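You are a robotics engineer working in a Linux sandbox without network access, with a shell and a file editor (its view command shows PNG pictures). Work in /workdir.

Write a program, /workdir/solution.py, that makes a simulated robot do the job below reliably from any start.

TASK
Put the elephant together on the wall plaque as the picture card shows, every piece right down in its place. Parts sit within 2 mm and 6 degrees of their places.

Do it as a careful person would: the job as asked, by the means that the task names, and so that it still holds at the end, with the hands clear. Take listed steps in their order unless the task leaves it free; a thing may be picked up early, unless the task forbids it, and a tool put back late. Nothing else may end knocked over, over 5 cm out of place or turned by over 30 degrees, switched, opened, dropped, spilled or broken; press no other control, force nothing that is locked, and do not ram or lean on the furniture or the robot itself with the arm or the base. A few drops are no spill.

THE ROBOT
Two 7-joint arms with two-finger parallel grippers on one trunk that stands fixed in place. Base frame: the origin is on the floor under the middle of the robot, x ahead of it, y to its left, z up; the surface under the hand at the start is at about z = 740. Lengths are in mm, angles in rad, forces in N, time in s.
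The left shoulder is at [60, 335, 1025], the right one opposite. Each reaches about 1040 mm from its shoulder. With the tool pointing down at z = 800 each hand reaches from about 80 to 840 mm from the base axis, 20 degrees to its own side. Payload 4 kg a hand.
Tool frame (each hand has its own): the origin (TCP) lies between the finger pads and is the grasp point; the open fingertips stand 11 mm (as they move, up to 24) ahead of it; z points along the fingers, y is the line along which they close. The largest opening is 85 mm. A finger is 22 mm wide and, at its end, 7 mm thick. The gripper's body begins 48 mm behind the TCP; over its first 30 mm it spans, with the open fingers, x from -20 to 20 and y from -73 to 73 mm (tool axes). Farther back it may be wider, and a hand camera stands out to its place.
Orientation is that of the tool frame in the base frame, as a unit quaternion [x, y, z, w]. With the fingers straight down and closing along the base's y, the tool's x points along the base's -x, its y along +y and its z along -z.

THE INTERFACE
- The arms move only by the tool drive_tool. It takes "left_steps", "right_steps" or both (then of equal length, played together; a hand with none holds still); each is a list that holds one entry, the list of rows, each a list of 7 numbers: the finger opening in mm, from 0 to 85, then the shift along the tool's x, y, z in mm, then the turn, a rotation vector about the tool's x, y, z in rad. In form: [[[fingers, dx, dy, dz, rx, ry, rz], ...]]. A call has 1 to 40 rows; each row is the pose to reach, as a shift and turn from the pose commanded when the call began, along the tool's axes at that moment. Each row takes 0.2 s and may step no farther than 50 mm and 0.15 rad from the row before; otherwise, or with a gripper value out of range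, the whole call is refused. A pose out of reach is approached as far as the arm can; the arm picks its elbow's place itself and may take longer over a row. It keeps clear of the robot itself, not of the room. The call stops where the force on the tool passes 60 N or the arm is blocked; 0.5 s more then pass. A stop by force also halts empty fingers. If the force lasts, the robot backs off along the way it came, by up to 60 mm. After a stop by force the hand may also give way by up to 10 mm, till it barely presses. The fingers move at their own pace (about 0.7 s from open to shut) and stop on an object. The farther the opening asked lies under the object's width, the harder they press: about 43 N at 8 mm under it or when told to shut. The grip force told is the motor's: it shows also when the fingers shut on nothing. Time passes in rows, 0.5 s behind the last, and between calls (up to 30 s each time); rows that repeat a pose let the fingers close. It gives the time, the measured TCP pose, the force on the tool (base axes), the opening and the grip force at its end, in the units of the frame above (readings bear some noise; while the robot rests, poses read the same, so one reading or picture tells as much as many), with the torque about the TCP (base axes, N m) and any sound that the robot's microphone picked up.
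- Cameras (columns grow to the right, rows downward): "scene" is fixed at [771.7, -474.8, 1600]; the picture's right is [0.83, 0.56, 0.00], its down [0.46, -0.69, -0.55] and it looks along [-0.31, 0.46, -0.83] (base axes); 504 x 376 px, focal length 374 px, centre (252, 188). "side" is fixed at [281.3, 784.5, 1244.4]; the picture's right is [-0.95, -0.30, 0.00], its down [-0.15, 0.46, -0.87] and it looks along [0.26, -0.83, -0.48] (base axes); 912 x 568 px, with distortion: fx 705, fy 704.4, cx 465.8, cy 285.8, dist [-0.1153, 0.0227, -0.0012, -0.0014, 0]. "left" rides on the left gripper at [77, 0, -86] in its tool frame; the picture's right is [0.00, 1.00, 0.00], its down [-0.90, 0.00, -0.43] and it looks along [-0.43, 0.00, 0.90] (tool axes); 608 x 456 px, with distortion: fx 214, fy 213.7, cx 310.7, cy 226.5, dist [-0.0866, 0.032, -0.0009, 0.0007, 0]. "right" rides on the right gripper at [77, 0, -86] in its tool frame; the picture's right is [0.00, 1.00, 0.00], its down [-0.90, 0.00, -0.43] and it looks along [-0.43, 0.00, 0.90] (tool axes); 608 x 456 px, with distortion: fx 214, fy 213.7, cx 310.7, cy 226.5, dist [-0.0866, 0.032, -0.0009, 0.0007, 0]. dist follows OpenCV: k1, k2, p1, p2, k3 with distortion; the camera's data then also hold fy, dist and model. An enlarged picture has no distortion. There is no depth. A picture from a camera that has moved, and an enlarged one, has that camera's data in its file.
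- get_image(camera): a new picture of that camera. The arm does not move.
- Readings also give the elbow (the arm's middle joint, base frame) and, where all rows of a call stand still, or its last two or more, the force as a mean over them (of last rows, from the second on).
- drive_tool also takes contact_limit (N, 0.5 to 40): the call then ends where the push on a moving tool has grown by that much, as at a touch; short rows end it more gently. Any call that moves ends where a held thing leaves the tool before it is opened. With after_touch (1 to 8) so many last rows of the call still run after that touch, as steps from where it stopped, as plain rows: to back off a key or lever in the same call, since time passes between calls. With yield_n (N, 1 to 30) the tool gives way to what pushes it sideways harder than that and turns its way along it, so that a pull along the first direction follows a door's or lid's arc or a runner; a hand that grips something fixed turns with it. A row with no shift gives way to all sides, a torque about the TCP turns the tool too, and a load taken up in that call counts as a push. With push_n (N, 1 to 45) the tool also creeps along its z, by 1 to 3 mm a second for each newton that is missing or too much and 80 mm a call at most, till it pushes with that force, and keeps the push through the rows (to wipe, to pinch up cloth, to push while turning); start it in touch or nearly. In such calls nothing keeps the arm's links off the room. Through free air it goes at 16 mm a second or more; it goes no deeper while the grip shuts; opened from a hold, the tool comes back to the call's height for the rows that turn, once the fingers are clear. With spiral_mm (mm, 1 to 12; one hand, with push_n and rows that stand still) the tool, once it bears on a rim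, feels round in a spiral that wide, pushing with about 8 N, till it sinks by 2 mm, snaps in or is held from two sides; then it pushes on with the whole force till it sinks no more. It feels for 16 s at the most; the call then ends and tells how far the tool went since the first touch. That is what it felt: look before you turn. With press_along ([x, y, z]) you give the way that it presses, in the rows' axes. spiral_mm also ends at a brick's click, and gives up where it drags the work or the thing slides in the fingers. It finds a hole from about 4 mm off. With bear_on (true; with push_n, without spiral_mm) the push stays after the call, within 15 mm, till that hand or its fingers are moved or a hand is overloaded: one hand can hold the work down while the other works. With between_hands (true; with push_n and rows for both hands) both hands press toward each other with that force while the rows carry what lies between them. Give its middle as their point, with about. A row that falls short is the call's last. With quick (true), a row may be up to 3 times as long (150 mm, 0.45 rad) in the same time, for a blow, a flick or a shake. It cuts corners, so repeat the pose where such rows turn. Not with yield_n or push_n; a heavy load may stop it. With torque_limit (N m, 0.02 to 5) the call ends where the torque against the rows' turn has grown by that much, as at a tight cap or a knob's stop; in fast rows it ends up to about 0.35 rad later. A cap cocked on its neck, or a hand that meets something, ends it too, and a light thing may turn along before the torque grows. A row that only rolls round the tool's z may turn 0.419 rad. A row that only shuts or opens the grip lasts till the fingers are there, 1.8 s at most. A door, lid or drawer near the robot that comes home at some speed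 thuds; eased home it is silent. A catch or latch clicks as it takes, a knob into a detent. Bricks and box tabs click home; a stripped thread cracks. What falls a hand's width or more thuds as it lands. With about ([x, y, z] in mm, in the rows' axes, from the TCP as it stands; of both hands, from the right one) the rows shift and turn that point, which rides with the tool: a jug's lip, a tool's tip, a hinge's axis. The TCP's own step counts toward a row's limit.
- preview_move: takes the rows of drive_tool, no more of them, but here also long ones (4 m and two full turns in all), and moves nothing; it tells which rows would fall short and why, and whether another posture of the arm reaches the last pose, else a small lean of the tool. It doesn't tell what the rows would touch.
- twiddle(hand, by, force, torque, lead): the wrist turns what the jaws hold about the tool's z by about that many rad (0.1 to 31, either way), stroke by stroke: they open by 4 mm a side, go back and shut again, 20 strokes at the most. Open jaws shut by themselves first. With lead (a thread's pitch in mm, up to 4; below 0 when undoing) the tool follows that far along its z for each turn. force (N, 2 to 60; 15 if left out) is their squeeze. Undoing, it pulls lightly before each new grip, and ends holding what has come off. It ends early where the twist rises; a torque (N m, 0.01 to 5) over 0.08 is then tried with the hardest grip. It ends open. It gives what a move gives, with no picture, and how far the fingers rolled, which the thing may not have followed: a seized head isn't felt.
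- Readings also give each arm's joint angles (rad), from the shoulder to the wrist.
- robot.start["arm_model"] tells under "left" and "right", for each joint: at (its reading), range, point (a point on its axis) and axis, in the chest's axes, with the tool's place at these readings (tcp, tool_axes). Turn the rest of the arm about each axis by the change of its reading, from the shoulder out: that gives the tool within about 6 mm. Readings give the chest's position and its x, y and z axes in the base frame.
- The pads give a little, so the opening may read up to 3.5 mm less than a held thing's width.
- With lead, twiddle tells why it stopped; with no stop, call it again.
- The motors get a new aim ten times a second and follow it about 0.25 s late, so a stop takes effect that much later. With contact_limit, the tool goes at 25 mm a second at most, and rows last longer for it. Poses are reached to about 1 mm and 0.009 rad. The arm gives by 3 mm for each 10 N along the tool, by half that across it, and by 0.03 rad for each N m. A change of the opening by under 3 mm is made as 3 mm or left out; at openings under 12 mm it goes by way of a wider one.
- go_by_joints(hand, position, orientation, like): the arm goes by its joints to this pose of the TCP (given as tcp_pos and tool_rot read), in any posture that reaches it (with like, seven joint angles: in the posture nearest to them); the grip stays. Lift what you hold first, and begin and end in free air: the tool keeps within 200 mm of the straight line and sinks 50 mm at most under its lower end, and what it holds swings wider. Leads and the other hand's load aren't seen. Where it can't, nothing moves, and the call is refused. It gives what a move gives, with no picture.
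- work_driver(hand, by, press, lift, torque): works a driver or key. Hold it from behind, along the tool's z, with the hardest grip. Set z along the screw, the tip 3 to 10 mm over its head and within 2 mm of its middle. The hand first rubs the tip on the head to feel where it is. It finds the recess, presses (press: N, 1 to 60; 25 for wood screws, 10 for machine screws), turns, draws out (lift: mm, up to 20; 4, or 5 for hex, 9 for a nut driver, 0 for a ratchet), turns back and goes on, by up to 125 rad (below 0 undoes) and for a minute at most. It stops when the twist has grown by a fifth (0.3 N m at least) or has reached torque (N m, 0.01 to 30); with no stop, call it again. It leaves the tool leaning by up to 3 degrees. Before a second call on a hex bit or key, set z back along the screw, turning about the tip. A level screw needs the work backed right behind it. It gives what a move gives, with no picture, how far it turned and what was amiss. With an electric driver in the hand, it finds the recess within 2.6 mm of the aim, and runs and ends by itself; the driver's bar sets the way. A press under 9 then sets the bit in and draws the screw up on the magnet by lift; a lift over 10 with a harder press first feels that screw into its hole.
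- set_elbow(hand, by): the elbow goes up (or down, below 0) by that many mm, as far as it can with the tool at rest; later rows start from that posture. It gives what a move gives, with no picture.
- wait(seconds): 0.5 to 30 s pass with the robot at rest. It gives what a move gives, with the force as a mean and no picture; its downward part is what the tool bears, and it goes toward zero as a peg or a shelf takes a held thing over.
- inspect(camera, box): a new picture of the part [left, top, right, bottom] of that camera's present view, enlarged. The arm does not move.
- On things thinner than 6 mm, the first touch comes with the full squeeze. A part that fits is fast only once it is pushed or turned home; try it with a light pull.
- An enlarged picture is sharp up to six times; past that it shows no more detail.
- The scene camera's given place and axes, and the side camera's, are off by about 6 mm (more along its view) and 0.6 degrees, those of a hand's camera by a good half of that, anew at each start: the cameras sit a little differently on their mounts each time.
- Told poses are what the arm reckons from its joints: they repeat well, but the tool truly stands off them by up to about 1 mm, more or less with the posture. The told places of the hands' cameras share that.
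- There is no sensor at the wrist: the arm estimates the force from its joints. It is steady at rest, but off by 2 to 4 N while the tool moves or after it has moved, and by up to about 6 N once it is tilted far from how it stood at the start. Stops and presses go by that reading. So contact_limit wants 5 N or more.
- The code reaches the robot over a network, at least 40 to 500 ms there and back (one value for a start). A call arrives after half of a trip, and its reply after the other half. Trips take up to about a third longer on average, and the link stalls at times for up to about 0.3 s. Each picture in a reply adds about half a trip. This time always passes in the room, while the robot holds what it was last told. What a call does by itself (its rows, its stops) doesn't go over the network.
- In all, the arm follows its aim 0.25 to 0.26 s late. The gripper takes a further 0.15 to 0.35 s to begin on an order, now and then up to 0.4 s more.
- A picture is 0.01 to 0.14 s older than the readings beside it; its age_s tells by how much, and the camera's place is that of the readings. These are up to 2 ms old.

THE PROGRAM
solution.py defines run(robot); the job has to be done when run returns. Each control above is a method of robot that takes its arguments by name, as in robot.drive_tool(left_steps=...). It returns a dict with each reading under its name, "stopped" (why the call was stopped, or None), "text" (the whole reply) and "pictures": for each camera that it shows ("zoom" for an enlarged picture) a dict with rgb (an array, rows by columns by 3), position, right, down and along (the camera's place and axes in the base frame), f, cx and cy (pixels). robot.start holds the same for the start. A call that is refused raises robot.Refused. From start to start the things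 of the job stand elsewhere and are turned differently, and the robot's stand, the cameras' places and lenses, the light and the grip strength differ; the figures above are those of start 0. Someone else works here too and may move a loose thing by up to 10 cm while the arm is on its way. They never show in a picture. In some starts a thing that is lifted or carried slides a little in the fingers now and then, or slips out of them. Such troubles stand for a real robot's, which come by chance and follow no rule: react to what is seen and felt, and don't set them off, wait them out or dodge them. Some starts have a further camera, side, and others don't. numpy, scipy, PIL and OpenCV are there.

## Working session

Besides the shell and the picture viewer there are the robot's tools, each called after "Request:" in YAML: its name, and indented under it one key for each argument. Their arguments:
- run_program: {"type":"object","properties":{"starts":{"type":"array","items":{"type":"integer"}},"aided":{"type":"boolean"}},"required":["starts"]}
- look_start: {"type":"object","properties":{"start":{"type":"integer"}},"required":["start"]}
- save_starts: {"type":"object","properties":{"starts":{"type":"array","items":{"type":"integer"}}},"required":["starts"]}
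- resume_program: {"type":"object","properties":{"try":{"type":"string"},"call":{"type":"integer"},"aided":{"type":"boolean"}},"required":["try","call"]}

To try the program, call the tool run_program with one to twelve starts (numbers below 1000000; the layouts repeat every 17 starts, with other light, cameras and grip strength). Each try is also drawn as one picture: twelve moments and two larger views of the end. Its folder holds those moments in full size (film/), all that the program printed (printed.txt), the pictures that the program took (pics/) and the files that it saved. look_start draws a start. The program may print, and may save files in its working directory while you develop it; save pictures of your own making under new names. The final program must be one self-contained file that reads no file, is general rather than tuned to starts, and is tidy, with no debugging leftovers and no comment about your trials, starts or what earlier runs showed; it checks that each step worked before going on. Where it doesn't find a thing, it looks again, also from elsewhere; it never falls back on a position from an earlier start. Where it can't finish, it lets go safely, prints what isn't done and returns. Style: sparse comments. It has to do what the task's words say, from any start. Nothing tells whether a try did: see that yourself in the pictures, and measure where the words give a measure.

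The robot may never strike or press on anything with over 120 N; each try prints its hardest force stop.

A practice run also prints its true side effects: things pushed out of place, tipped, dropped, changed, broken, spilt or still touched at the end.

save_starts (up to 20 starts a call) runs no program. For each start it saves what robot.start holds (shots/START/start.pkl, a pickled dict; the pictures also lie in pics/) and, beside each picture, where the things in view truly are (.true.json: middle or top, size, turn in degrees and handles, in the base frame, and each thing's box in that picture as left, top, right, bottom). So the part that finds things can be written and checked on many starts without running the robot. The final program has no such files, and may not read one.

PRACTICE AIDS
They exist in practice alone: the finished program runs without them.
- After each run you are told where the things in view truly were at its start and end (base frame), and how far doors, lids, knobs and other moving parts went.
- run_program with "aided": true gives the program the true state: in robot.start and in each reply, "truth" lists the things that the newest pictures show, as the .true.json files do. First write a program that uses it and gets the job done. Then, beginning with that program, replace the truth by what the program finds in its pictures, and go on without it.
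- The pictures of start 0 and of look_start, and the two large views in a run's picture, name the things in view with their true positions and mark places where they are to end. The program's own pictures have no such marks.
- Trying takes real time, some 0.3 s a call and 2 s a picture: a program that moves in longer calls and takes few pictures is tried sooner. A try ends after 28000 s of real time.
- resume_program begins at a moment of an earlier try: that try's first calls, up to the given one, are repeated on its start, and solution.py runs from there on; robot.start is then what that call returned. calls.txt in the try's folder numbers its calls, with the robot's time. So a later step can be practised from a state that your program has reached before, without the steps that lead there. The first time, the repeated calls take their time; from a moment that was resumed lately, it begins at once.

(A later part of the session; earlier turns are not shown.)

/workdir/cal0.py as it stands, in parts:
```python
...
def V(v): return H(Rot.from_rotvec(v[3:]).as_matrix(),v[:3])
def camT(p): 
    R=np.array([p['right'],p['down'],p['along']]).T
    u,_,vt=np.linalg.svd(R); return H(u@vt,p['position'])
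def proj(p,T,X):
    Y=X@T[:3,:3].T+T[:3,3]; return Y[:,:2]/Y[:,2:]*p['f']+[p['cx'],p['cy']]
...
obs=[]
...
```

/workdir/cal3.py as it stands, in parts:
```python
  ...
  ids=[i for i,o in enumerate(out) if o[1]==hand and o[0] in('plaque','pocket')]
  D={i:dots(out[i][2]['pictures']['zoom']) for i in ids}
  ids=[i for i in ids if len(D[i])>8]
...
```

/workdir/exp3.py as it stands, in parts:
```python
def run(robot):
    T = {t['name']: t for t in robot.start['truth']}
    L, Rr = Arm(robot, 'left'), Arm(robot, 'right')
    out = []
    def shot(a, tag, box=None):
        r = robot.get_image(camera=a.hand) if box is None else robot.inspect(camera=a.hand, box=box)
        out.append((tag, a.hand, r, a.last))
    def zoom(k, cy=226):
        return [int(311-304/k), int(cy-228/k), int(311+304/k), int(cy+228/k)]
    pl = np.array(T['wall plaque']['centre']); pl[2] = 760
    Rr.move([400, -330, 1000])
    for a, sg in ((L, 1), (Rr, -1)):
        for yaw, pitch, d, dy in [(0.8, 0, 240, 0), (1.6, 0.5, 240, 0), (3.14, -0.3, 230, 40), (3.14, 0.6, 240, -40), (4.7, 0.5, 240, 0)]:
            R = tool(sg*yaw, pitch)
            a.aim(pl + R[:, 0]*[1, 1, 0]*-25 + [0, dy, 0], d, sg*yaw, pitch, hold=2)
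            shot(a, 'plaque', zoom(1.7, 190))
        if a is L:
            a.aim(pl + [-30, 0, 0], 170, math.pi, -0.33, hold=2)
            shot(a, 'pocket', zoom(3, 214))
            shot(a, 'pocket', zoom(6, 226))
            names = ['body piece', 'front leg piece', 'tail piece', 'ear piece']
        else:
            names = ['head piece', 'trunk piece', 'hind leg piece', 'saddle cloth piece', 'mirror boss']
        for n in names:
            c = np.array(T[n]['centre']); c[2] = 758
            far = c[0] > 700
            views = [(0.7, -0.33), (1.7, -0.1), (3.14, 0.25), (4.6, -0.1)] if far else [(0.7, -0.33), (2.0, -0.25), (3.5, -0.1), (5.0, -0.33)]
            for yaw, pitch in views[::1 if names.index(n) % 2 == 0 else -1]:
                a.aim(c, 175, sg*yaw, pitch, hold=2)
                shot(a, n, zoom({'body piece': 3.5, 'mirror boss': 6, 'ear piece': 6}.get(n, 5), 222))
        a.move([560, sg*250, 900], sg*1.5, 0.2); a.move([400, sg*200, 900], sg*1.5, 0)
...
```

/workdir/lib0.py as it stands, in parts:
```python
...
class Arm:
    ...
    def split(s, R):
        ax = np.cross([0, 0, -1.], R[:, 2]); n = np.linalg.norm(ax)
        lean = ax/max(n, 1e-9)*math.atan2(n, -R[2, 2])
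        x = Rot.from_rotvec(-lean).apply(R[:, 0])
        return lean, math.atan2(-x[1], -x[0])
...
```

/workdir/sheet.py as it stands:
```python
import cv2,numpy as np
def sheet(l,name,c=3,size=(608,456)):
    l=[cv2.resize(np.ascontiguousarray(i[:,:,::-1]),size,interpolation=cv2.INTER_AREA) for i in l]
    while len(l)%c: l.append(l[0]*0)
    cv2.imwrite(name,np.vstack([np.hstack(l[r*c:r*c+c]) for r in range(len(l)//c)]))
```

```bash
cd /workdir; cat > col.py <<'EOF'
import pickle,json,numpy as np,cv2
from sheet import *
import matplotlib
EOF
python3 col.py 2>&1 | tail -1; cat > col.py <<'EOF'
import pickle,json,numpy as np,cv2,glob
from sheet import *
ims=[];H=[]
for s in range(34):
    d=pickle.load(open(f'shots/{s}/start.pkl','rb'))
    for h in('left','right'):
        im=d['pictures'][h]['rgb']; ims.append(im[90:330])
        a=np.log(cv2.GaussianBlur(im[:270].astype(np.float32),(0,0),0.7)+6)
        H.append(np.c_[(a[...,0]-a[...,1]).ravel(),(a[...,1]-a[...,2]).ravel()][im[:270].max(2).ravel()>50])
    T={t['name']:t for f in glob.glob(f'shots/{s}/pics/*.true.json') for t in json.load(open(f))['things']}
    if s>16: print(s,list(d['pictures']),T['wall plaque']['centre'],T['wall plaque']['yaw'],T['body piece']['centre'],T['mirror boss']['centre'],T.get('picture card',{}).get('centre'))
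sheet(ims[:36],'v/a.png',4,(486,192)); sheet(ims[36:],'v/b.png',4,(486,192))
H=np.vstack(H); h,_,_=np.histogram2d(H[:,1],H[:,0],bins=[350,500],range=[[-.6,2.2],[-1.6,2.4]])
h=np.log1p(h)[::-1]; h=cv2.applyColorMap((h/h.max()*255).astype(np.uint8),cv2.COLORMAP_JET); h=cv2.resize(h,None,fx=2.5,fy=2.5)
for x in np.arange(-1.5,2.4,.5): cv2.line(h,(int((x+1.6)*312.5),0),(int((x+1.6)*312.5),900),(255,255,255),1); cv2.putText(h,str(x),(int((x+1.6)*312.5),865),0,.5,(255,255,255))
for y in np.arange(-.5,2.2,.5): cv2.line(h,(0,int((2.2-y)*312.5)),(1300,int((2.2-y)*312.5)),(255,255,255),1); cv2.putText(h,str(y),(0,int((2.2-y)*312.5)),0,.5,(255,255,255))
cv2.imwrite('v/c.png',h)
EOF
python3 col.py
```

```text
ModuleNotFoundError: No module named 'matplotlib'
17 ['scene', 'right', 'left', 'side'] [590.0, 40.0, 754.0] -90.0 [468.0, 219.0, 761.0] [762.0, -242.0, 757.0] None
18 ['scene', 'right', 'left', 'side'] [590.0, 40.0, 754.0] -90.0 [489.0, 318.0, 762.0] [728.0, -195.0, 757.0] None
19 ['scene', 'right', 'left', 'side'] [590.0, 90.0, 754.0] -90.0 [485.0, 335.0, 762.0] [558.0, -233.0, 757.0] None
20 ['scene', 'right', 'left', 'side'] [590.0, 40.0, 754.0] -90.0 [505.0, 282.0, 762.0] [753.0, -191.0, 757.0] None
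21 ['scene', 'right', 'left', 'side'] [590.0, 140.0, 754.0] -90.0 [518.0, 392.0, 762.0] [776.0, -137.0, 757.0] None
22 ['scene', 'right', 'left', 'side'] [590.0, 40.0, 754.0] -90.0 [518.0, 316.0, 762.0] [764.0, -209.0, 757.0] None
23 ['scene', 'right', 'left', 'side'] [640.0, -10.0, 754.0] -90.0 [568.0, 185.0, 762.0] [808.0, -281.0, 757.0] None
24 ['scene', 'right', 'left', 'side'] [590.0, 90.0, 754.0] -90.0 [502.0, 355.0, 762.0] [703.0, -201.0, 757.0] None
25 ['scene', 'right', 'left', 'side'] [590.0, 40.0, 754.0] -90.0 [501.0, 242.0, 762.0] [451.0, -146.0, 750.0] None
26 ['scene', 'right', 'left', 'side'] [590.0, 40.0, 754.0] -90.0 [522.0, 291.0, 762.0] [653.0, -211.0, 757.0] None
27 ['scene', 'right', 'left', 'side'] [590.0, 40.0, 754.0] -90.0 [463.0, 235.0, 760.0] [773.0, -232.0, 757.0] None
28 ['scene', 'right', 'left', 'side'] [590.0, 40.0, 754.0] -90.0 [501.0, 285.0, 762.0] [711.0, -228.0, 757.0] None
29 ['scene', 'right', 'left', 'side'] [640.0, -10.0, 754.0] -90.0 [553.0, 244.0, 762.0] [757.0, -273.0, 757.0] None
30 ['scene', 'right', 'left', 'side'] [590.0, 40.0, 754.0] -90.0 [498.0, 247.0, 762.0] [663.0, -326.0, 750.0] None
31 ['scene', 'right', 'left', 'side'] [590.0, 40.0, 754.0] -90.0 [536.0, 257.0, 762.0] [781.0, -180.0, 757.0] None
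32 ['scene', 'right', 'left', 'side'] [640.0, 40.0, 754.0] -90.0 [586.0, 257.0, 762.0] [793.0, -270.0, 757.0] None
33 ['scene', 'right', 'left', 'side'] [590.0, 40.0, 754.0] -90.0 [522.0, 314.0, 762.0] [741.0, -196.0, 757.0] None
```

View /workdir/v/a.png

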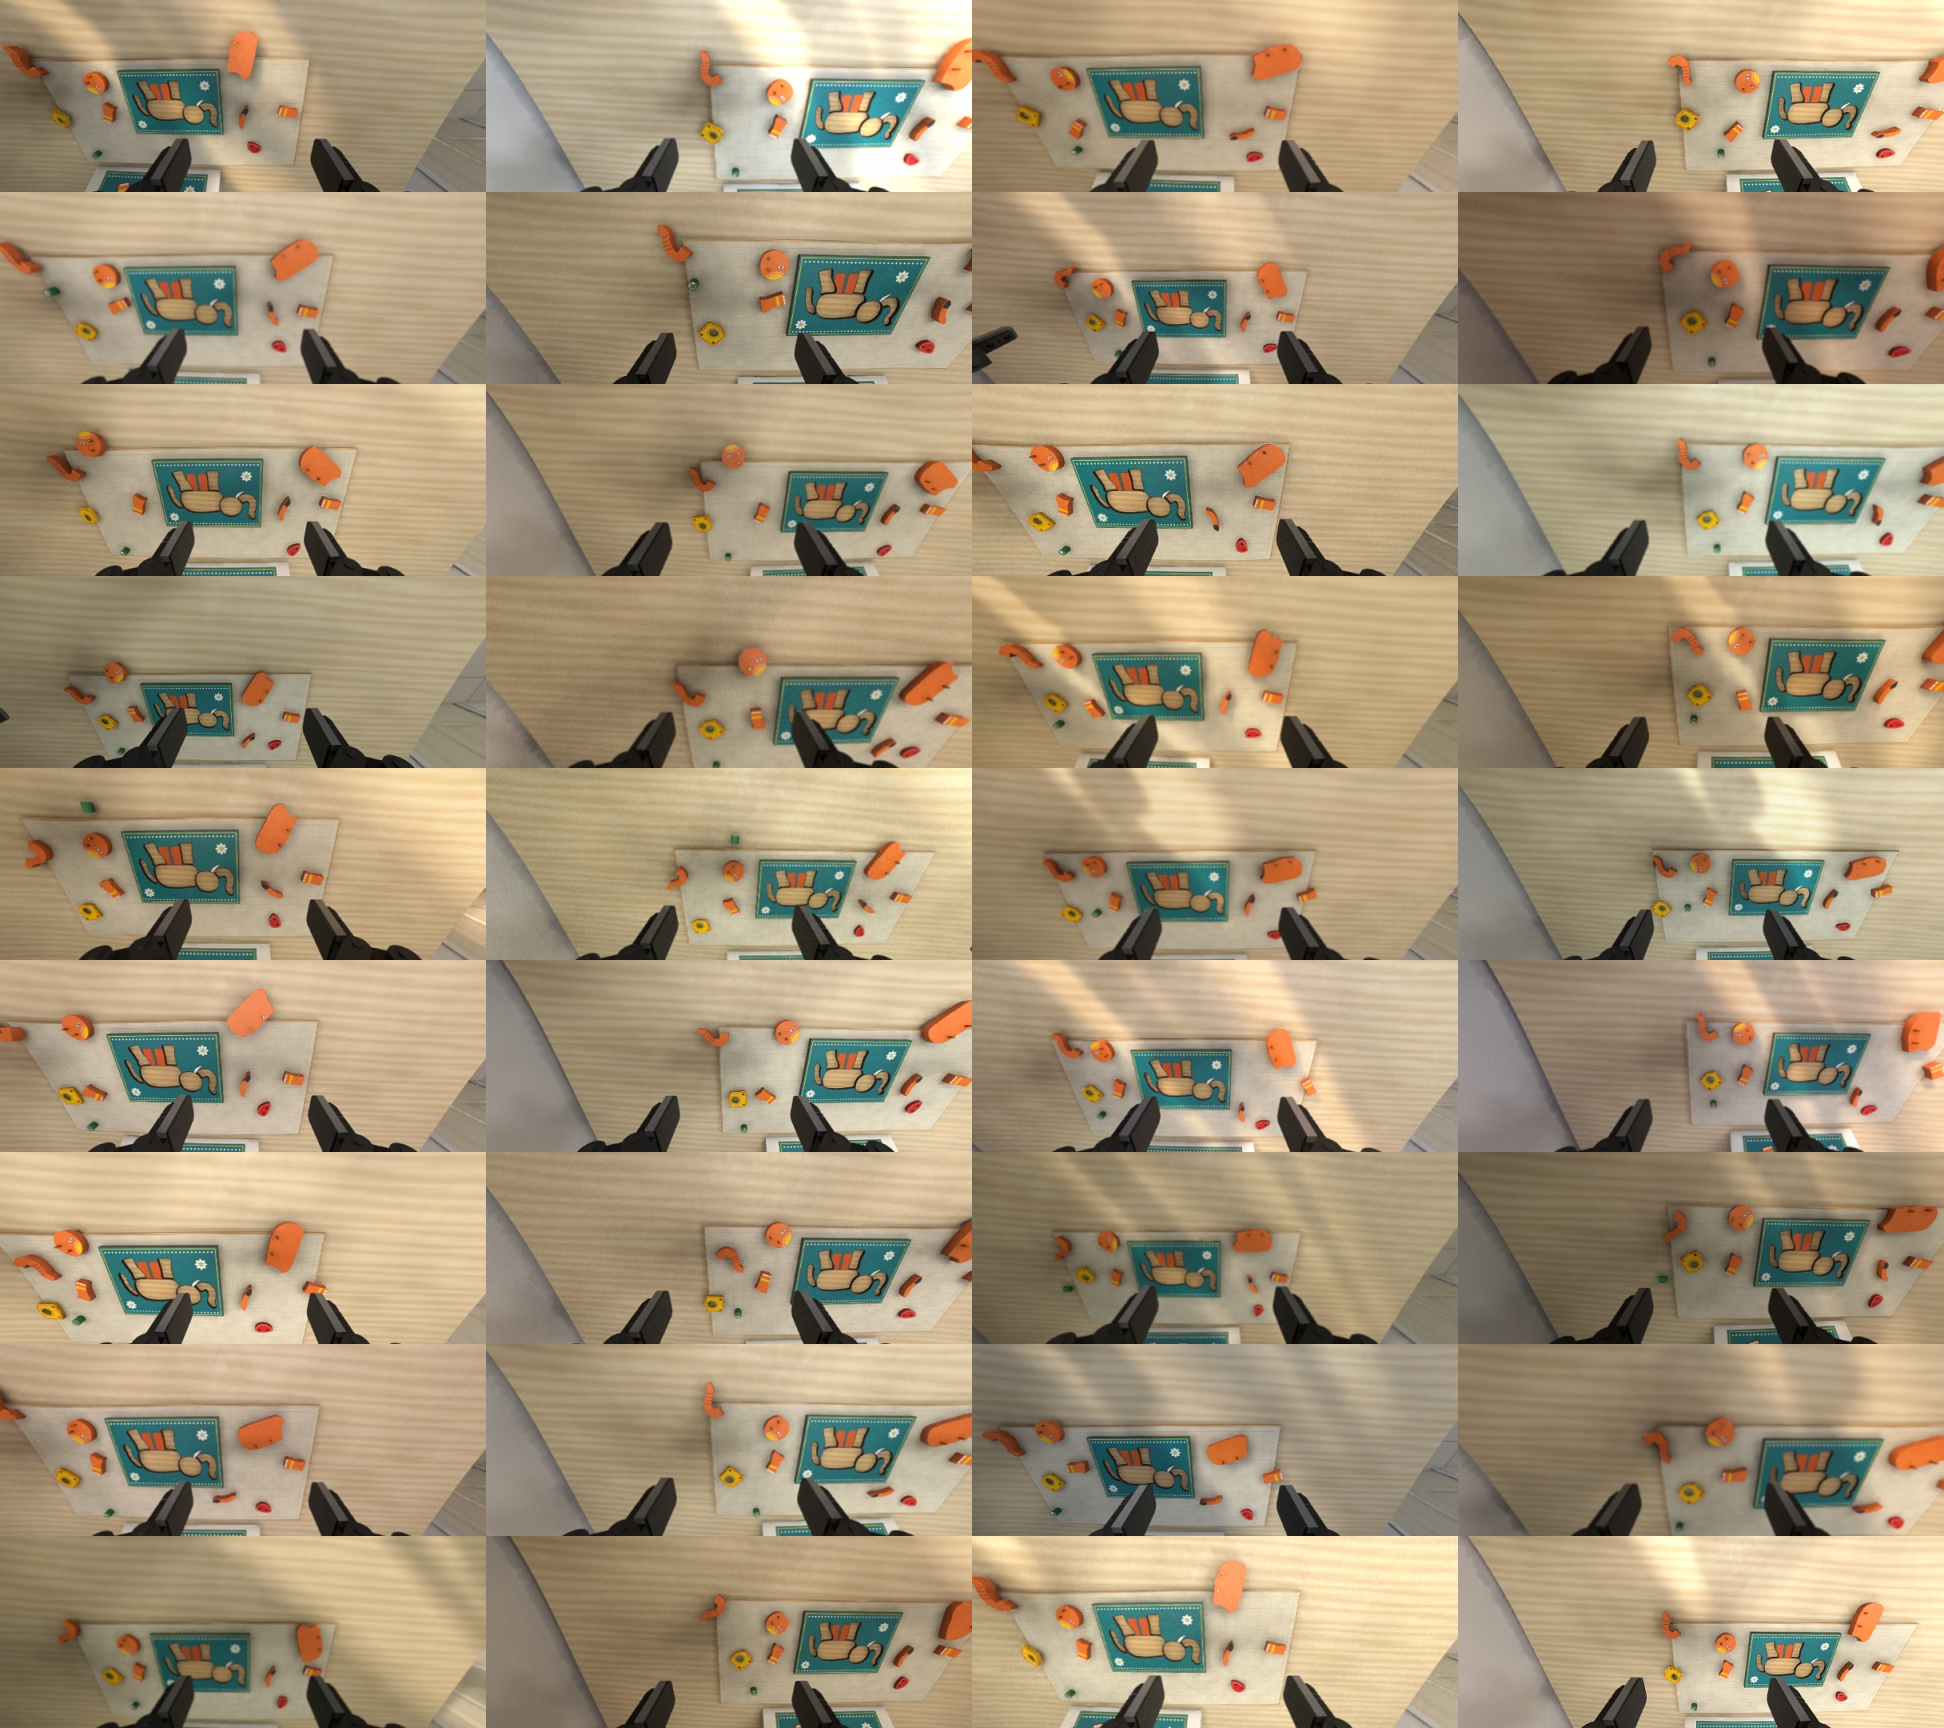

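View /workdir/v/c.png

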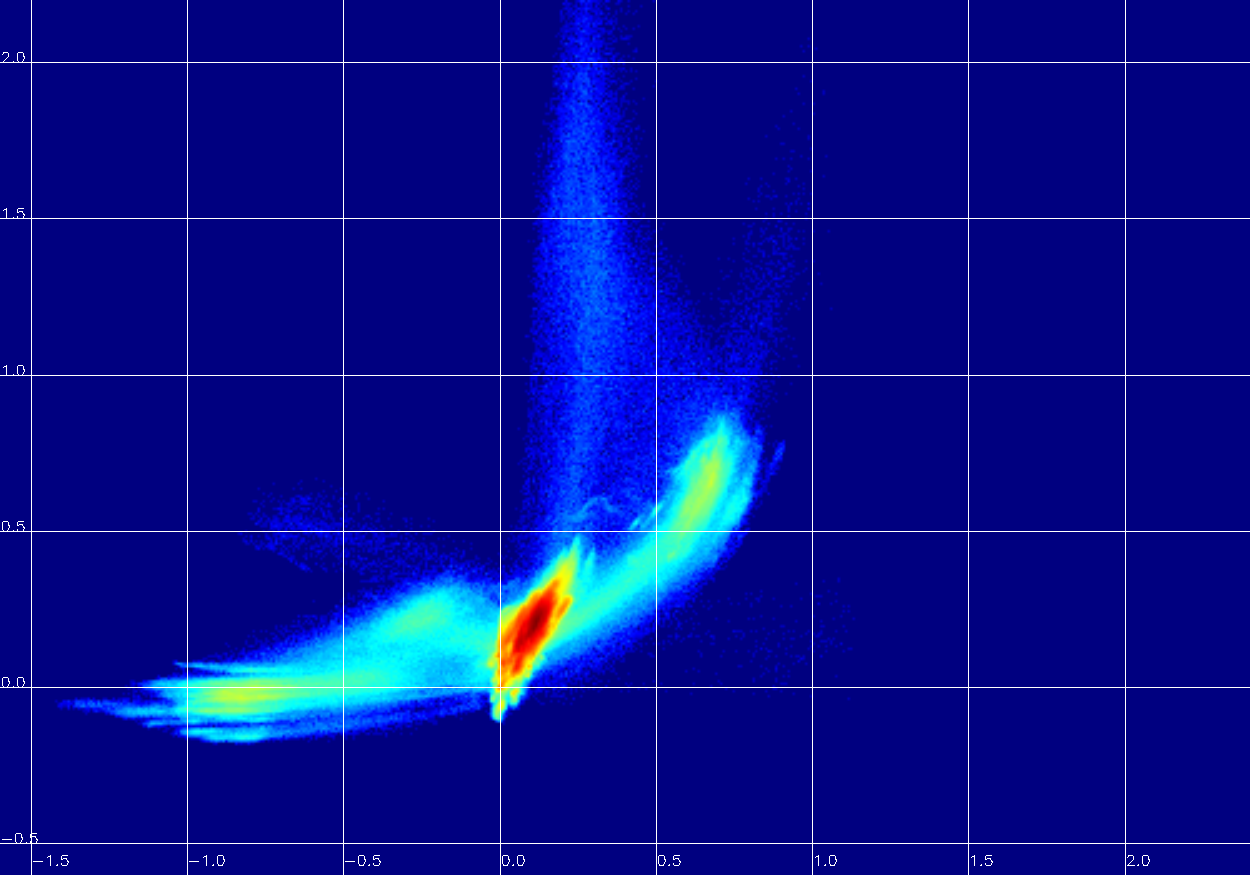

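```bash
cd /workdir; cat > build1.py <<'EOF'
exec(open('cal0.py').read().split('out=pickle')[0]); exec('def H'+open('cal0.py').read().split('def H')[1].split('G=np.array')[0])
from scipy.ndimage import gaussian_filter1d, map_coordinates
from scipy import sparse
out,MOUNT,PL=pickle.load(open('cal3.pkl','rb'))
TR={t['name']:t for o in out for t in o[2].get('truth',[])}
def chroma(P):
    l=np.log(P+6.); return l[...,0]-l[...,1],l[...,1]-l[...,2]
def member(kind,P):
    a,b=chroma(P)
    return {'orange':(a-.4*b>.17)&(a>.36),'red':a>.6,'yellow':b>.8,'green':a<-.25}[kind]
W={'orange':[1,-1.25,0],'red':[1,-1.25,0],'yellow':[0,1,-1.3],'green':[-1,1,0]}
def ortho(p,T,box,z=0,k=10):
    xs=np.arange(box[0]*k,box[2]*k)/k+.5/k; ys=np.arange(box[3]*k,box[1]*k,-1)/k-.5/k
    X,Y=np.meshgrid(xs,ys); q=(proj(p,T,np.c_[X.ravel(),Y.ravel(),np.full(X.size,z)])-.5).astype(np.float32).reshape(*X.shape,2)
    return cv2.remap(p['rgb'],q[...,0],q[...,1],cv2.INTER_CUBIC)
def resample(c,step):
    c=np.vstack([c,c[:1]]); s=np.r_[0,np.cumsum(np.linalg.norm(np.diff(c,axis=0),axis=1))]
    t=np.linspace(0,s[-1],int(s[-1]/step),endpoint=False); return np.c_[np.interp(t,s,c[:,0]),np.interp(t,s,c[:,1])]
def normals(c):
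    t=np.roll(c,-1,0)-np.roll(c,1,0); t/=np.linalg.norm(t,axis=1)[:,None]; return np.c_[t[:,1],-t[:,0]]
def find(p,T,X,N,w,kind,reach):
    u=proj(p,T,X)-.5; tn=np.cross([0,0,1.],N); t=proj(p,T,X+.1*tn)-.5-u; n=np.c_[t[:,1],-t[:,0]]; n/=np.linalg.norm(n,axis=1)[:,None]
    n*=np.sign(((proj(p,T,X+.1*N)-.5-u)*n).sum(1))[:,None]
    s=np.arange(-reach-4,reach+4.01,.25); q=(u[:,None]+s[None,:,None]*n[:,None]).astype(np.float32)
    im=cv2.GaussianBlur(p['rgb'].astype(np.float32),(0,0),.7)
    P=np.stack([map_coordinates(im[...,c],[q[...,1],q[...,0]],order=1,mode='nearest') for c in range(3)],-1)
    g=-gaussian_filter1d(P@np.array(w,float),3,axis=1,order=1)*4
    sc=g.copy()
    if kind:
        m=member(kind,P); sc=sc*np.roll(m,8,1)*~np.roll(m,-14,1)
    sc[:,:16]=0; sc[:,-16:]=0
    k=sc.argmax(1).clip(1,len(s)-2); i=np.arange(len(k)); a,b,c=g[i,k-1],g[i,k],g[i,k+1]
    ok=(sc[i,k]>3)&(b>=a)&(b>=c)&(u.min(1)>8)&(u[:,0]<im.shape[1]-8)&(u[:,1]<im.shape[0]-8)
    d=s[k]+.125*(a-c)/np.minimum(a-2*b+c,-1e-6)
    return ok,u+d[:,None]*n,n,d
if __name__=='__main__':
  models={}
  for name,kind,h in[('body piece','orange',17),('head piece','orange',17),('trunk piece','orange',17),('front leg piece','orange',17),('hind leg piece','orange',17),('tail piece','orange',17),('ear piece','red',10),('saddle cloth piece','yellow',10),('mirror boss','green',17)]:
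    vs=[o for o in out if o[0]==name]; tr=TR[name]
    T0=H(Rot.from_euler('z',tr['yaw'],degrees=True).as_matrix(),[*tr['centre'][:2],PL[vs[0][1]][2,3]-12])
    ps=[o[2]['pictures']['zoom'] for o in vs]; Ts=[o[2]['Tb']@T0 for o in vs]
    im=ortho(ps[0],Ts[0],[-60,-60,60,60],h-.8)
    m=member(kind,im.astype(float)).astype(np.uint8); m=cv2.morphologyEx(m,cv2.MORPH_CLOSE,np.ones((5,5)))
    c=max(cv2.findContours(m,cv2.RETR_EXTERNAL,cv2.CHAIN_APPROX_NONE)[0],key=cv2.contourArea)[:,0].astype(float)
    c=np.c_[(c[:,0]+.5)/10-60,60-(c[:,1]+.5)/10]
    if cv2.contourArea(c.astype(np.float32),True)<0: c=c[::-1]
    c=resample(gaussian_filter1d(c,3,axis=0,mode='wrap'),.6)
    par=np.array([0,h,.8,.5]); E=np.zeros((len(vs),6))
    for it,reach in enumerate([9,6,4,3,2,2]):
        n=normals(c); N=np.c_[n,0*n[:,0]]; obs=[]
        def prof(par): return np.array([[-par[2],par[0]+par[1]],[0,par[0]+par[1]-par[2]],[0,par[0]+par[3]],[-par[3],par[0]]])
        for k,(p,T) in enumerate(zip(ps,Ts)):
            T=V(E[k])@T; C=np.linalg.inv(T)[:3,3]; a=((C[:2]-c)*n).sum(1); pr=prof(par)
            j=np.argmax(pr[None,:,0]*(C[2]-h/2)-pr[None,:,1]*a[:,None],1)
            X=np.c_[c+n*pr[j,:1],pr[j,1]]
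            ok,u,nn,d=find(p,T,X,N,W[kind],kind,reach)
            obs.append((np.where(ok)[0],j[ok],u[ok],nn[ok]))
        M=len(c)
        def res(v):
            pr=prof(v[:4]); r=[]
            for k,(i,j,u,nn) in enumerate(obs):
                X=np.c_[c[i]+n[i]*(pr[j,0]+v[4+6*len(vs):][i])[:,None],pr[j,1]]
                r.append(((proj(ps[k],V(v[4+6*k:10+6*k])@Ts[k],X)-.5-u)*nn).sum(1)/.3)
                r.append(v[4+6*k:10+6*k]/[.04,.04,.04,.0001,.0001,.0001])
            o=v[4+6*len(vs):]
            return np.concatenate(r+[(o-np.roll(o,1))/.15,o/2,(v[2:4]-[.8,.5])/.2])
        s=least_squares(res,np.r_[par,E.ravel(),np.zeros(M)],loss='soft_l1',x_scale='jac',max_nfev=12)
        par=s.x[:4]; E=s.x[4:4+6*len(vs)].reshape(-1,6); c=resample(gaussian_filter1d(c+n*s.x[4+6*len(vs):,None],.5,axis=0,mode='wrap'),.6)
    print(name,'z0,h,ctop,cbot',par,'size',np.ptp(c,axis=0),'mid',(c.max(0)+c.min(0))/2,[len(o[0]) for o in obs],M,'med',np.median(np.abs(s.fun[:-2*M]))*.3,'E',np.abs(E[:,:3]).max())
    models[name]=dict(c=c,par=par,ps=ps,Ts=[V(e)@T for e,T in zip(E,Ts)],kind=kind)
  pickle.dump(models,open('models1.pkl','wb'))
EOF
time python3 build1.py
```

```text
body piece z0,h,ctop,cbot [ 0.558 16.616  0.987  0.5  ] size [103.456  58.468] mid [-0.966 -0.033] [466, 446, 466, 449, 464] 466 med 0.07264137903937788 E 0.23725728692931572
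head piece z0,h,ctop,cbot [ 0.38  16.696  1.011  0.5  ] size [52.981 54.291] mid [ 0.034 -0.329] [283, 274, 283, 219, 225] 283 med 0.060590307014979444 E 0.24186002472261023
trunk piece z0,h,ctop,cbot [ 0.267 16.511  0.927  0.372] size [43.853 69.741] mid [ 0.797 -0.163] [317, 298, 322, 301, 331] 333 med 0.07810788767918339 E 0.3100328567580933
front leg piece z0,h,ctop,cbot [ 0.628 16.758  1.133  0.5  ] size [26.151 48.202] mid [-0.068 -0.787] [233, 195, 198, 223, 223] 233 med 0.08215959421043573 E 0.20070554240912547
hind leg piece z0,h,ctop,cbot [ 0.924 16.389  1.146  0.052] size [41.814 51.85 ] mid [ 0.322 -0.033] [254, 208, 227, 220, 213] 254 med 0.07620527260535678 E 0.14635307642750073
tail piece z0,h,ctop,cbot [ 0.65  16.413  0.723  0.439] size [29.645 61.088] mid [ 0.494 -0.763] [225, 209, 211, 209, 191] 240 med 0.11107808994001031 E 0.12248684843707419
ear piece z0,h,ctop,cbot [0.521 9.592 0.858 0.5  ] size [30.782 46.049] mid [-0.156  1.054] [204, 135, 166, 172, 182] 204 med 0.10706687146995121 E 3.490577700412957
saddle cloth piece z0,h,ctop,cbot [ 0.202 10.223  1.4    0.5  ] size [51.699 52.649] mid [ 0.786 -0.028] [306, 248, 258, 302, 306] 306 med 0.07934832755909235 E 0.49352946750651966
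mirror boss z0,h,ctop,cbot [ 0.285 18.72   1.291  0.5  ] size [20.004 20.024] mid [ 0.408 -0.01 ] [104, 91, 82, 62, 82] 104 med 0.0737025550645114 E 0.3098971689009478
real	1m7.328s
user	2m6.613s
sys	0m0.867s
```

```bash
cd /workdir; grep -n "left to \[7[0-9][0-9]" runs/005_start1/printed.txt | cut -c1-220; python3 - <<'EOF'
from build1 import *
m=pickle.load(open('models1.pkl','rb'))['ear piece']
for i,o in enumerate(out):
    p=o[2]['pictures']['zoom']; h=o[1]
    R=Rot.from_quat(o[2][h+'_tool_rot']).as_matrix() if h+'_tool_rot' in o[2] else None
    l=o[3]; R=Rot.from_quat(l[h+'_tool_rot']).as_matrix()
    if i%4==0 or o[0]=='ear piece': print(i,o[0],h,R.T@(p['position']-l[h+'_tcp_pos']),R.T@p['along'],p['age_s'])
print(out[0][2].keys())
EOF
```

```text
20:left to [744.6 305.6 829.7] 4.6 -0.1 err [ 0.1  0.2 -0.4] [-0.0019  0.0031  0.0017] [0.082, 1.141, 0.34, 0.653, -0.414, 1.41, -1.318] 85.3 [-0.1, 0.6, 1.3] None []
21:left to [724.7 300.  827.3] 3.14 0.25 err [ 0.1  0.1 -0.3] [-0.002   0.0033  0.0013] [0.098, 0.876, 0.099, 1.257, -0.096, 0.766, 0.017] 85.3 [1.0, 0.7, 1.3] None []
22:left to [744.7 294.4 829.7] 1.7 -0.1 err [ 0.1 -0.6 -0.4] [ 0.0068 -0.0076  0.0022] [0.058, 1.147, -0.152, 0.632, 0.248, 1.393, 1.269] 85.3 [0.1, 1.6, 1.0] None []
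23:left to [727.3 285.9 826.5] 0.7 -0.33 err [0.2 0.3 0.9] [-0.0044  0.0058 -0.0033] [0.059, 0.929, -0.246, 1.196, 0.581, 0.901, 1.92] 85.3 [-0.2, 1.5, 1.6] None []
0 plaque left [ 76.9  -1.  -87.4] [-0.431  0.     0.902] 0.035
4 plaque left [ 77.227   0.391 -87.455] [-0.43   0.001  0.903] 0.04
8 pocket left [ 78.003   0.818 -87.12 ] [-0.431  0.001  0.902] 0.017
12 pocket left [ 77.644   1.009 -87.286] [-0.429  0.001  0.903] 0.043
16 tail piece left [ 77.462   0.487 -87.381] [-0.43   0.001  0.903] 0.035
17 ear piece left [ 77.389   1.021 -87.039] [-0.431 -0.     0.902] 0.035
20 plaque right [ 76.52   -0.101 -86.063] [-0.431  0.001  0.902] 0.025
24 plaque right [ 76.768   0.123 -86.358] [-0.429  0.002  0.903] 0.045
28 hind leg piece right [ 77.236   0.006 -86.517] [-0.431  0.001  0.903] 0.029
32 plaque left [ 78.064  -0.301 -86.905] [-0.431 -0.     0.902] 0.031
36 pocket left [ 76.587   0.88  -87.712] [-0.429  0.     0.903] 0.015
40 body piece left [ 76.127   0.663 -87.578] [-0.431  0.001  0.903] 0.017
44 front leg piece left [ 77.083   0.219 -87.79 ] [-0.429  0.001  0.903] 0.038
48 tail piece left [ 76.735   0.731 -87.61 ] [-0.43   0.002  0.903] 0.028
50 ear piece left [ 76.114   0.027 -87.522] [-0.431  0.     0.902] 0.024
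51 ear piece left [ 77.303   0.793 -87.468] [-0.43  -0.     0.903] 0.028
52 ear piece left [ 77.244  -0.183 -87.75 ] [-0.43   0.001  0.903] 0.032
53 ear piece left [ 76.863  -0.627 -87.599] [-0.431 -0.     0.902] 0.039
56 fingers30 left [ 77.696  -0.154 -87.687] [-0.43  -0.     0.903] 0.035
60 plaque right [ 76.584  -0.026 -86.615] [-0.43   0.001  0.903] 0.025
64 head piece right [ 76.729  -0.224 -86.379] [-0.431 -0.     0.902] 0.02
68 trunk piece right [ 77.25   -0.094 -86.566] [-0.43  -0.     0.903] 0.018
72 hind leg piece right [ 76.687  -0.312 -86.468] [-0.43   0.001  0.903] 0.05
76 saddle cloth piece right [ 76.854   0.247 -86.445] [-0.43   0.002  0.903] 0.049
80 mirror boss right [ 76.791  -0.019 -86.227] [-0.431 -0.     0.902] 0.038
dict_keys(['stopped', 'text', '1.59 times; it has an f, cx and cy of its own', 'truth', 'pictures', 'Tp', 'Tb'])
```

```bash
cd /workdir; python3 - <<'EOF'
from build1 import *
M=np.array([[0,1,0],[-.9026,0,-.4305],[-.4305,0,.9026]]).T
for i,o in enumerate(out):
    p=o[2]['pictures']['zoom']; h=o[1]; l=o[3]
    R=camT(p)[:3,:3]@M.T; Rq=Rot.from_quat(l[h+'_tool_rot']).as_matrix()
    if h=='left' and i%2==0 or i%6==0: print(i,h,l[h+'_tcp_pos'],p['position']-l[h+'_tcp_pos']-R@[76.8,0,-86.4],Rot.from_matrix(R@Rq.T).as_rotvec()*1000)
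for s in range(34):
    d=pickle.load(open(f'shots/{s}/start.pkl','rb'))
    print(s,*[d['pictures'][h]['position']-d[h+'_tcp_pos']-camT(d['pictures'][h])[:3,:3]@M.T@[76.8,0,-86.4] for h in('left','right')])
EOF
```

```text
0 left [588.7, 40.2, 890.3] [-0.08  -0.956  1.016] [-0.442 -0.224  1.068]
2 left [589.8, 38.7, 890.1] [ 0.448 -0.904  1.414] [-0.042  0.26   0.247]
4 left [591.8, 40.1, 890.6] [ 0.437 -0.499  1.044] [-0.157 -0.121  1.212]
6 left [591.4, 40.2, 890.0] [ 0.077 -0.74   1.429] [ 0.025  0.806 -1.094]
8 left [512.6, -29.6, 823.6] [ 0.697 -0.928  1.189] [-0.821  0.706  0.616]
10 left [512.6, 40.0, 824.1] [ 0.198 -0.777  1.232] [-0.117 -1.091  1.299]
12 left [512.1, 110.6, 824.3] [ 0.575 -1.179  1.111] [-1.4   -1.79   0.584]
14 left [447.5, 317.1, 841.4] [ 0.655 -0.679  1.045] [-1.181  1.255  0.445]
16 left [627.2, 258.6, 841.4] [ 0.265 -0.655  1.143] [-1.341 -0.783  0.552]
18 right [588.3, 39.4, 888.7] [-0.026 -0.203 -0.166] [ 0.039 -1.915  0.536]
24 right [591.0, 39.2, 889.9] [-0.223 -0.345 -0.139] [-1.763 -0.047  2.253]
30 right [688.3, -194.7, 840.8] [-0.235 -0.286 -0.184] [-1.457 -1.684  0.239]
32 left [588.1, 101.1, 888.0] [ 0.311 -0.806  1.061] [ 0.472 -0.157  1.115]
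34 left [517.9, 0.5, 882.6] [ 0.446 -0.786  1.407] [-1.595 -0.163 -0.079]
36 left [579.2, 38.4, 825.8] [ 0.32  -0.907  1.15 ] [ 0.074 -1.566  0.31 ]
38 left [472.9, 304.2, 827.4] [ 0.388 -0.856  1.004] [0.146 0.786 0.27 ]
40 left [495.3, 320.1, 829.6] [-0.239 -0.951  1.242] [-0.319 -0.057  1.362]
42 left [603.4, 356.4, 827.2] [ 0.2   -0.824  1.091] [-1.562  0.993 -0.674]
44 left [616.6, 321.5, 828.5] [ 0.043 -0.799  1.083] [-1.999 -0.503  0.432]
46 left [649.8, 244.3, 826.4] [ 0.258 -0.61   1.769] [-1.472 -0.431  1.594]
48 left [673.2, 260.7, 829.2] [ 0.415 -0.827  1.151] [-1.188 -1.175  0.801]
50 left [744.7, 305.8, 829.3] [ 0.027 -0.617  1.23 ] [-0.418  0.991  1.616]
52 left [744.8, 293.8, 829.3] [ 0.117 -0.619  1.245] [-0.579 -0.191  1.713]
54 left [400.2, 200.3, 775.4] [ 0.134 -0.871  1.105] [-1.105  0.47   0.012]
56 left [400.0, 200.3, 774.3] [ 0.113 -0.926  1.267] [-0.308 -0.596  0.417]
58 left [400.0, 199.5, 774.6] [ 0.075 -0.542  1.157] [-0.493 -1.415  0.542]
60 right [588.0, -21.5, 887.6] [ 0.043 -0.209  0.065] [ 0.745 -0.588  0.457]
66 right [528.6, -144.6, 830.2] [ 0.247 -0.347 -0.347] [-1.391 -0.563  1.709]
72 right [641.6, -150.3, 825.6] [-0.074 -0.215  0.095] [ 0.449 -0.297  0.69 ]
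78 right [627.9, -269.2, 828.7] [-0.104 -0.45  -0.061] [ 1.487 -0.194 -1.363]
0 [1.147 0.041 1.741] [ 0.401 -0.198  0.178]
1 [-0.007 -0.575  1.192] [-0.099 -0.232 -0.022]
2 [-0.277 -0.604  0.931] [-0.296 -0.011 -0.097]
3 [-1.104 -0.234  1.707] [-0.23  -0.008 -0.028]
4 [ 2.924  0.73  -5.68 ] [ 0.165  0.083 -0.121]
5 [-0.027  0.61   0.976] [ 0.112 -0.064 -0.19 ]
6 [0.411 0.209 1.12 ] [0.124 0.261 0.109]
7 [0.612 0.692 1.61 ] [ 0.289 -0.006  0.389]
8 [-0.326  0.332  1.075] [0.181 0.187 0.082]
9 [ 0.95  -0.386  1.255] [ 0.601 -0.123 -1.401]
10 [-0.58  -0.12   1.017] [-0.276  0.047 -0.101]
11 [0.224 0.953 1.52 ] [0.344 0.103 0.127]
12 [ 0.308 -0.683  1.206] [-0.513 -0.103  0.077]
13 [-0.577  0.839  0.931] [-0.511  0.649 -0.311]
14 [ 1.    -0.501  1.699] [-0.157 -0.108  0.027]
15 [-0.791  0.303  1.396] [ 0.249 -0.294  0.143]
16 [-0.565  0.948  1.541] [0.124 0.591 0.009]
17 [-0.514 -0.432  1.375] [-0.15  -0.041 -0.135]
18 [-1.034 -0.52   1.758] [-0.357 -0.029  0.037]
19 [-0.657 -0.432  1.348] [-0.046  0.157  0.258]
20 [-0.842 -0.762  1.362] [-0.399 -0.038  0.099]
21 [-0.611 -0.544  1.289] [-0.507  0.302 -0.308]
22 [-0.122 -0.727  1.868] [-0.369  0.327  0.227]
23 [-0.714  0.163  0.975] [ 0.124 -0.015 -0.091]
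24 [0.774 0.323 1.154] [0.628 0.153 0.102]
25 [ 0.689 -0.103  1.289] [ 0.128 -0.622 -0.177]
26 [0.32  0.175 1.116] [ 0.089 -0.13  -0.622]
27 [0.632 0.423 1.716] [ 0.151 -0.161  0.144]
28 [-0.077 -0.846  0.831] [-0.265 -0.283 -0.259]
29 [-0.684 -0.148  0.824] [-0.18  -0.182 -0.184]
30 [0.393 0.314 1.482] [ 0.186 -0.422  0.275]
31 [0.774 0.396 1.075] [ 0.062 -0.326  0.165]
32 [ 0.766 -0.165  1.158] [-0.077 -0.001 -0.069]
33 [ 0.747 -0.548  1.841] [ 0.262 -0.191  0.065]
```

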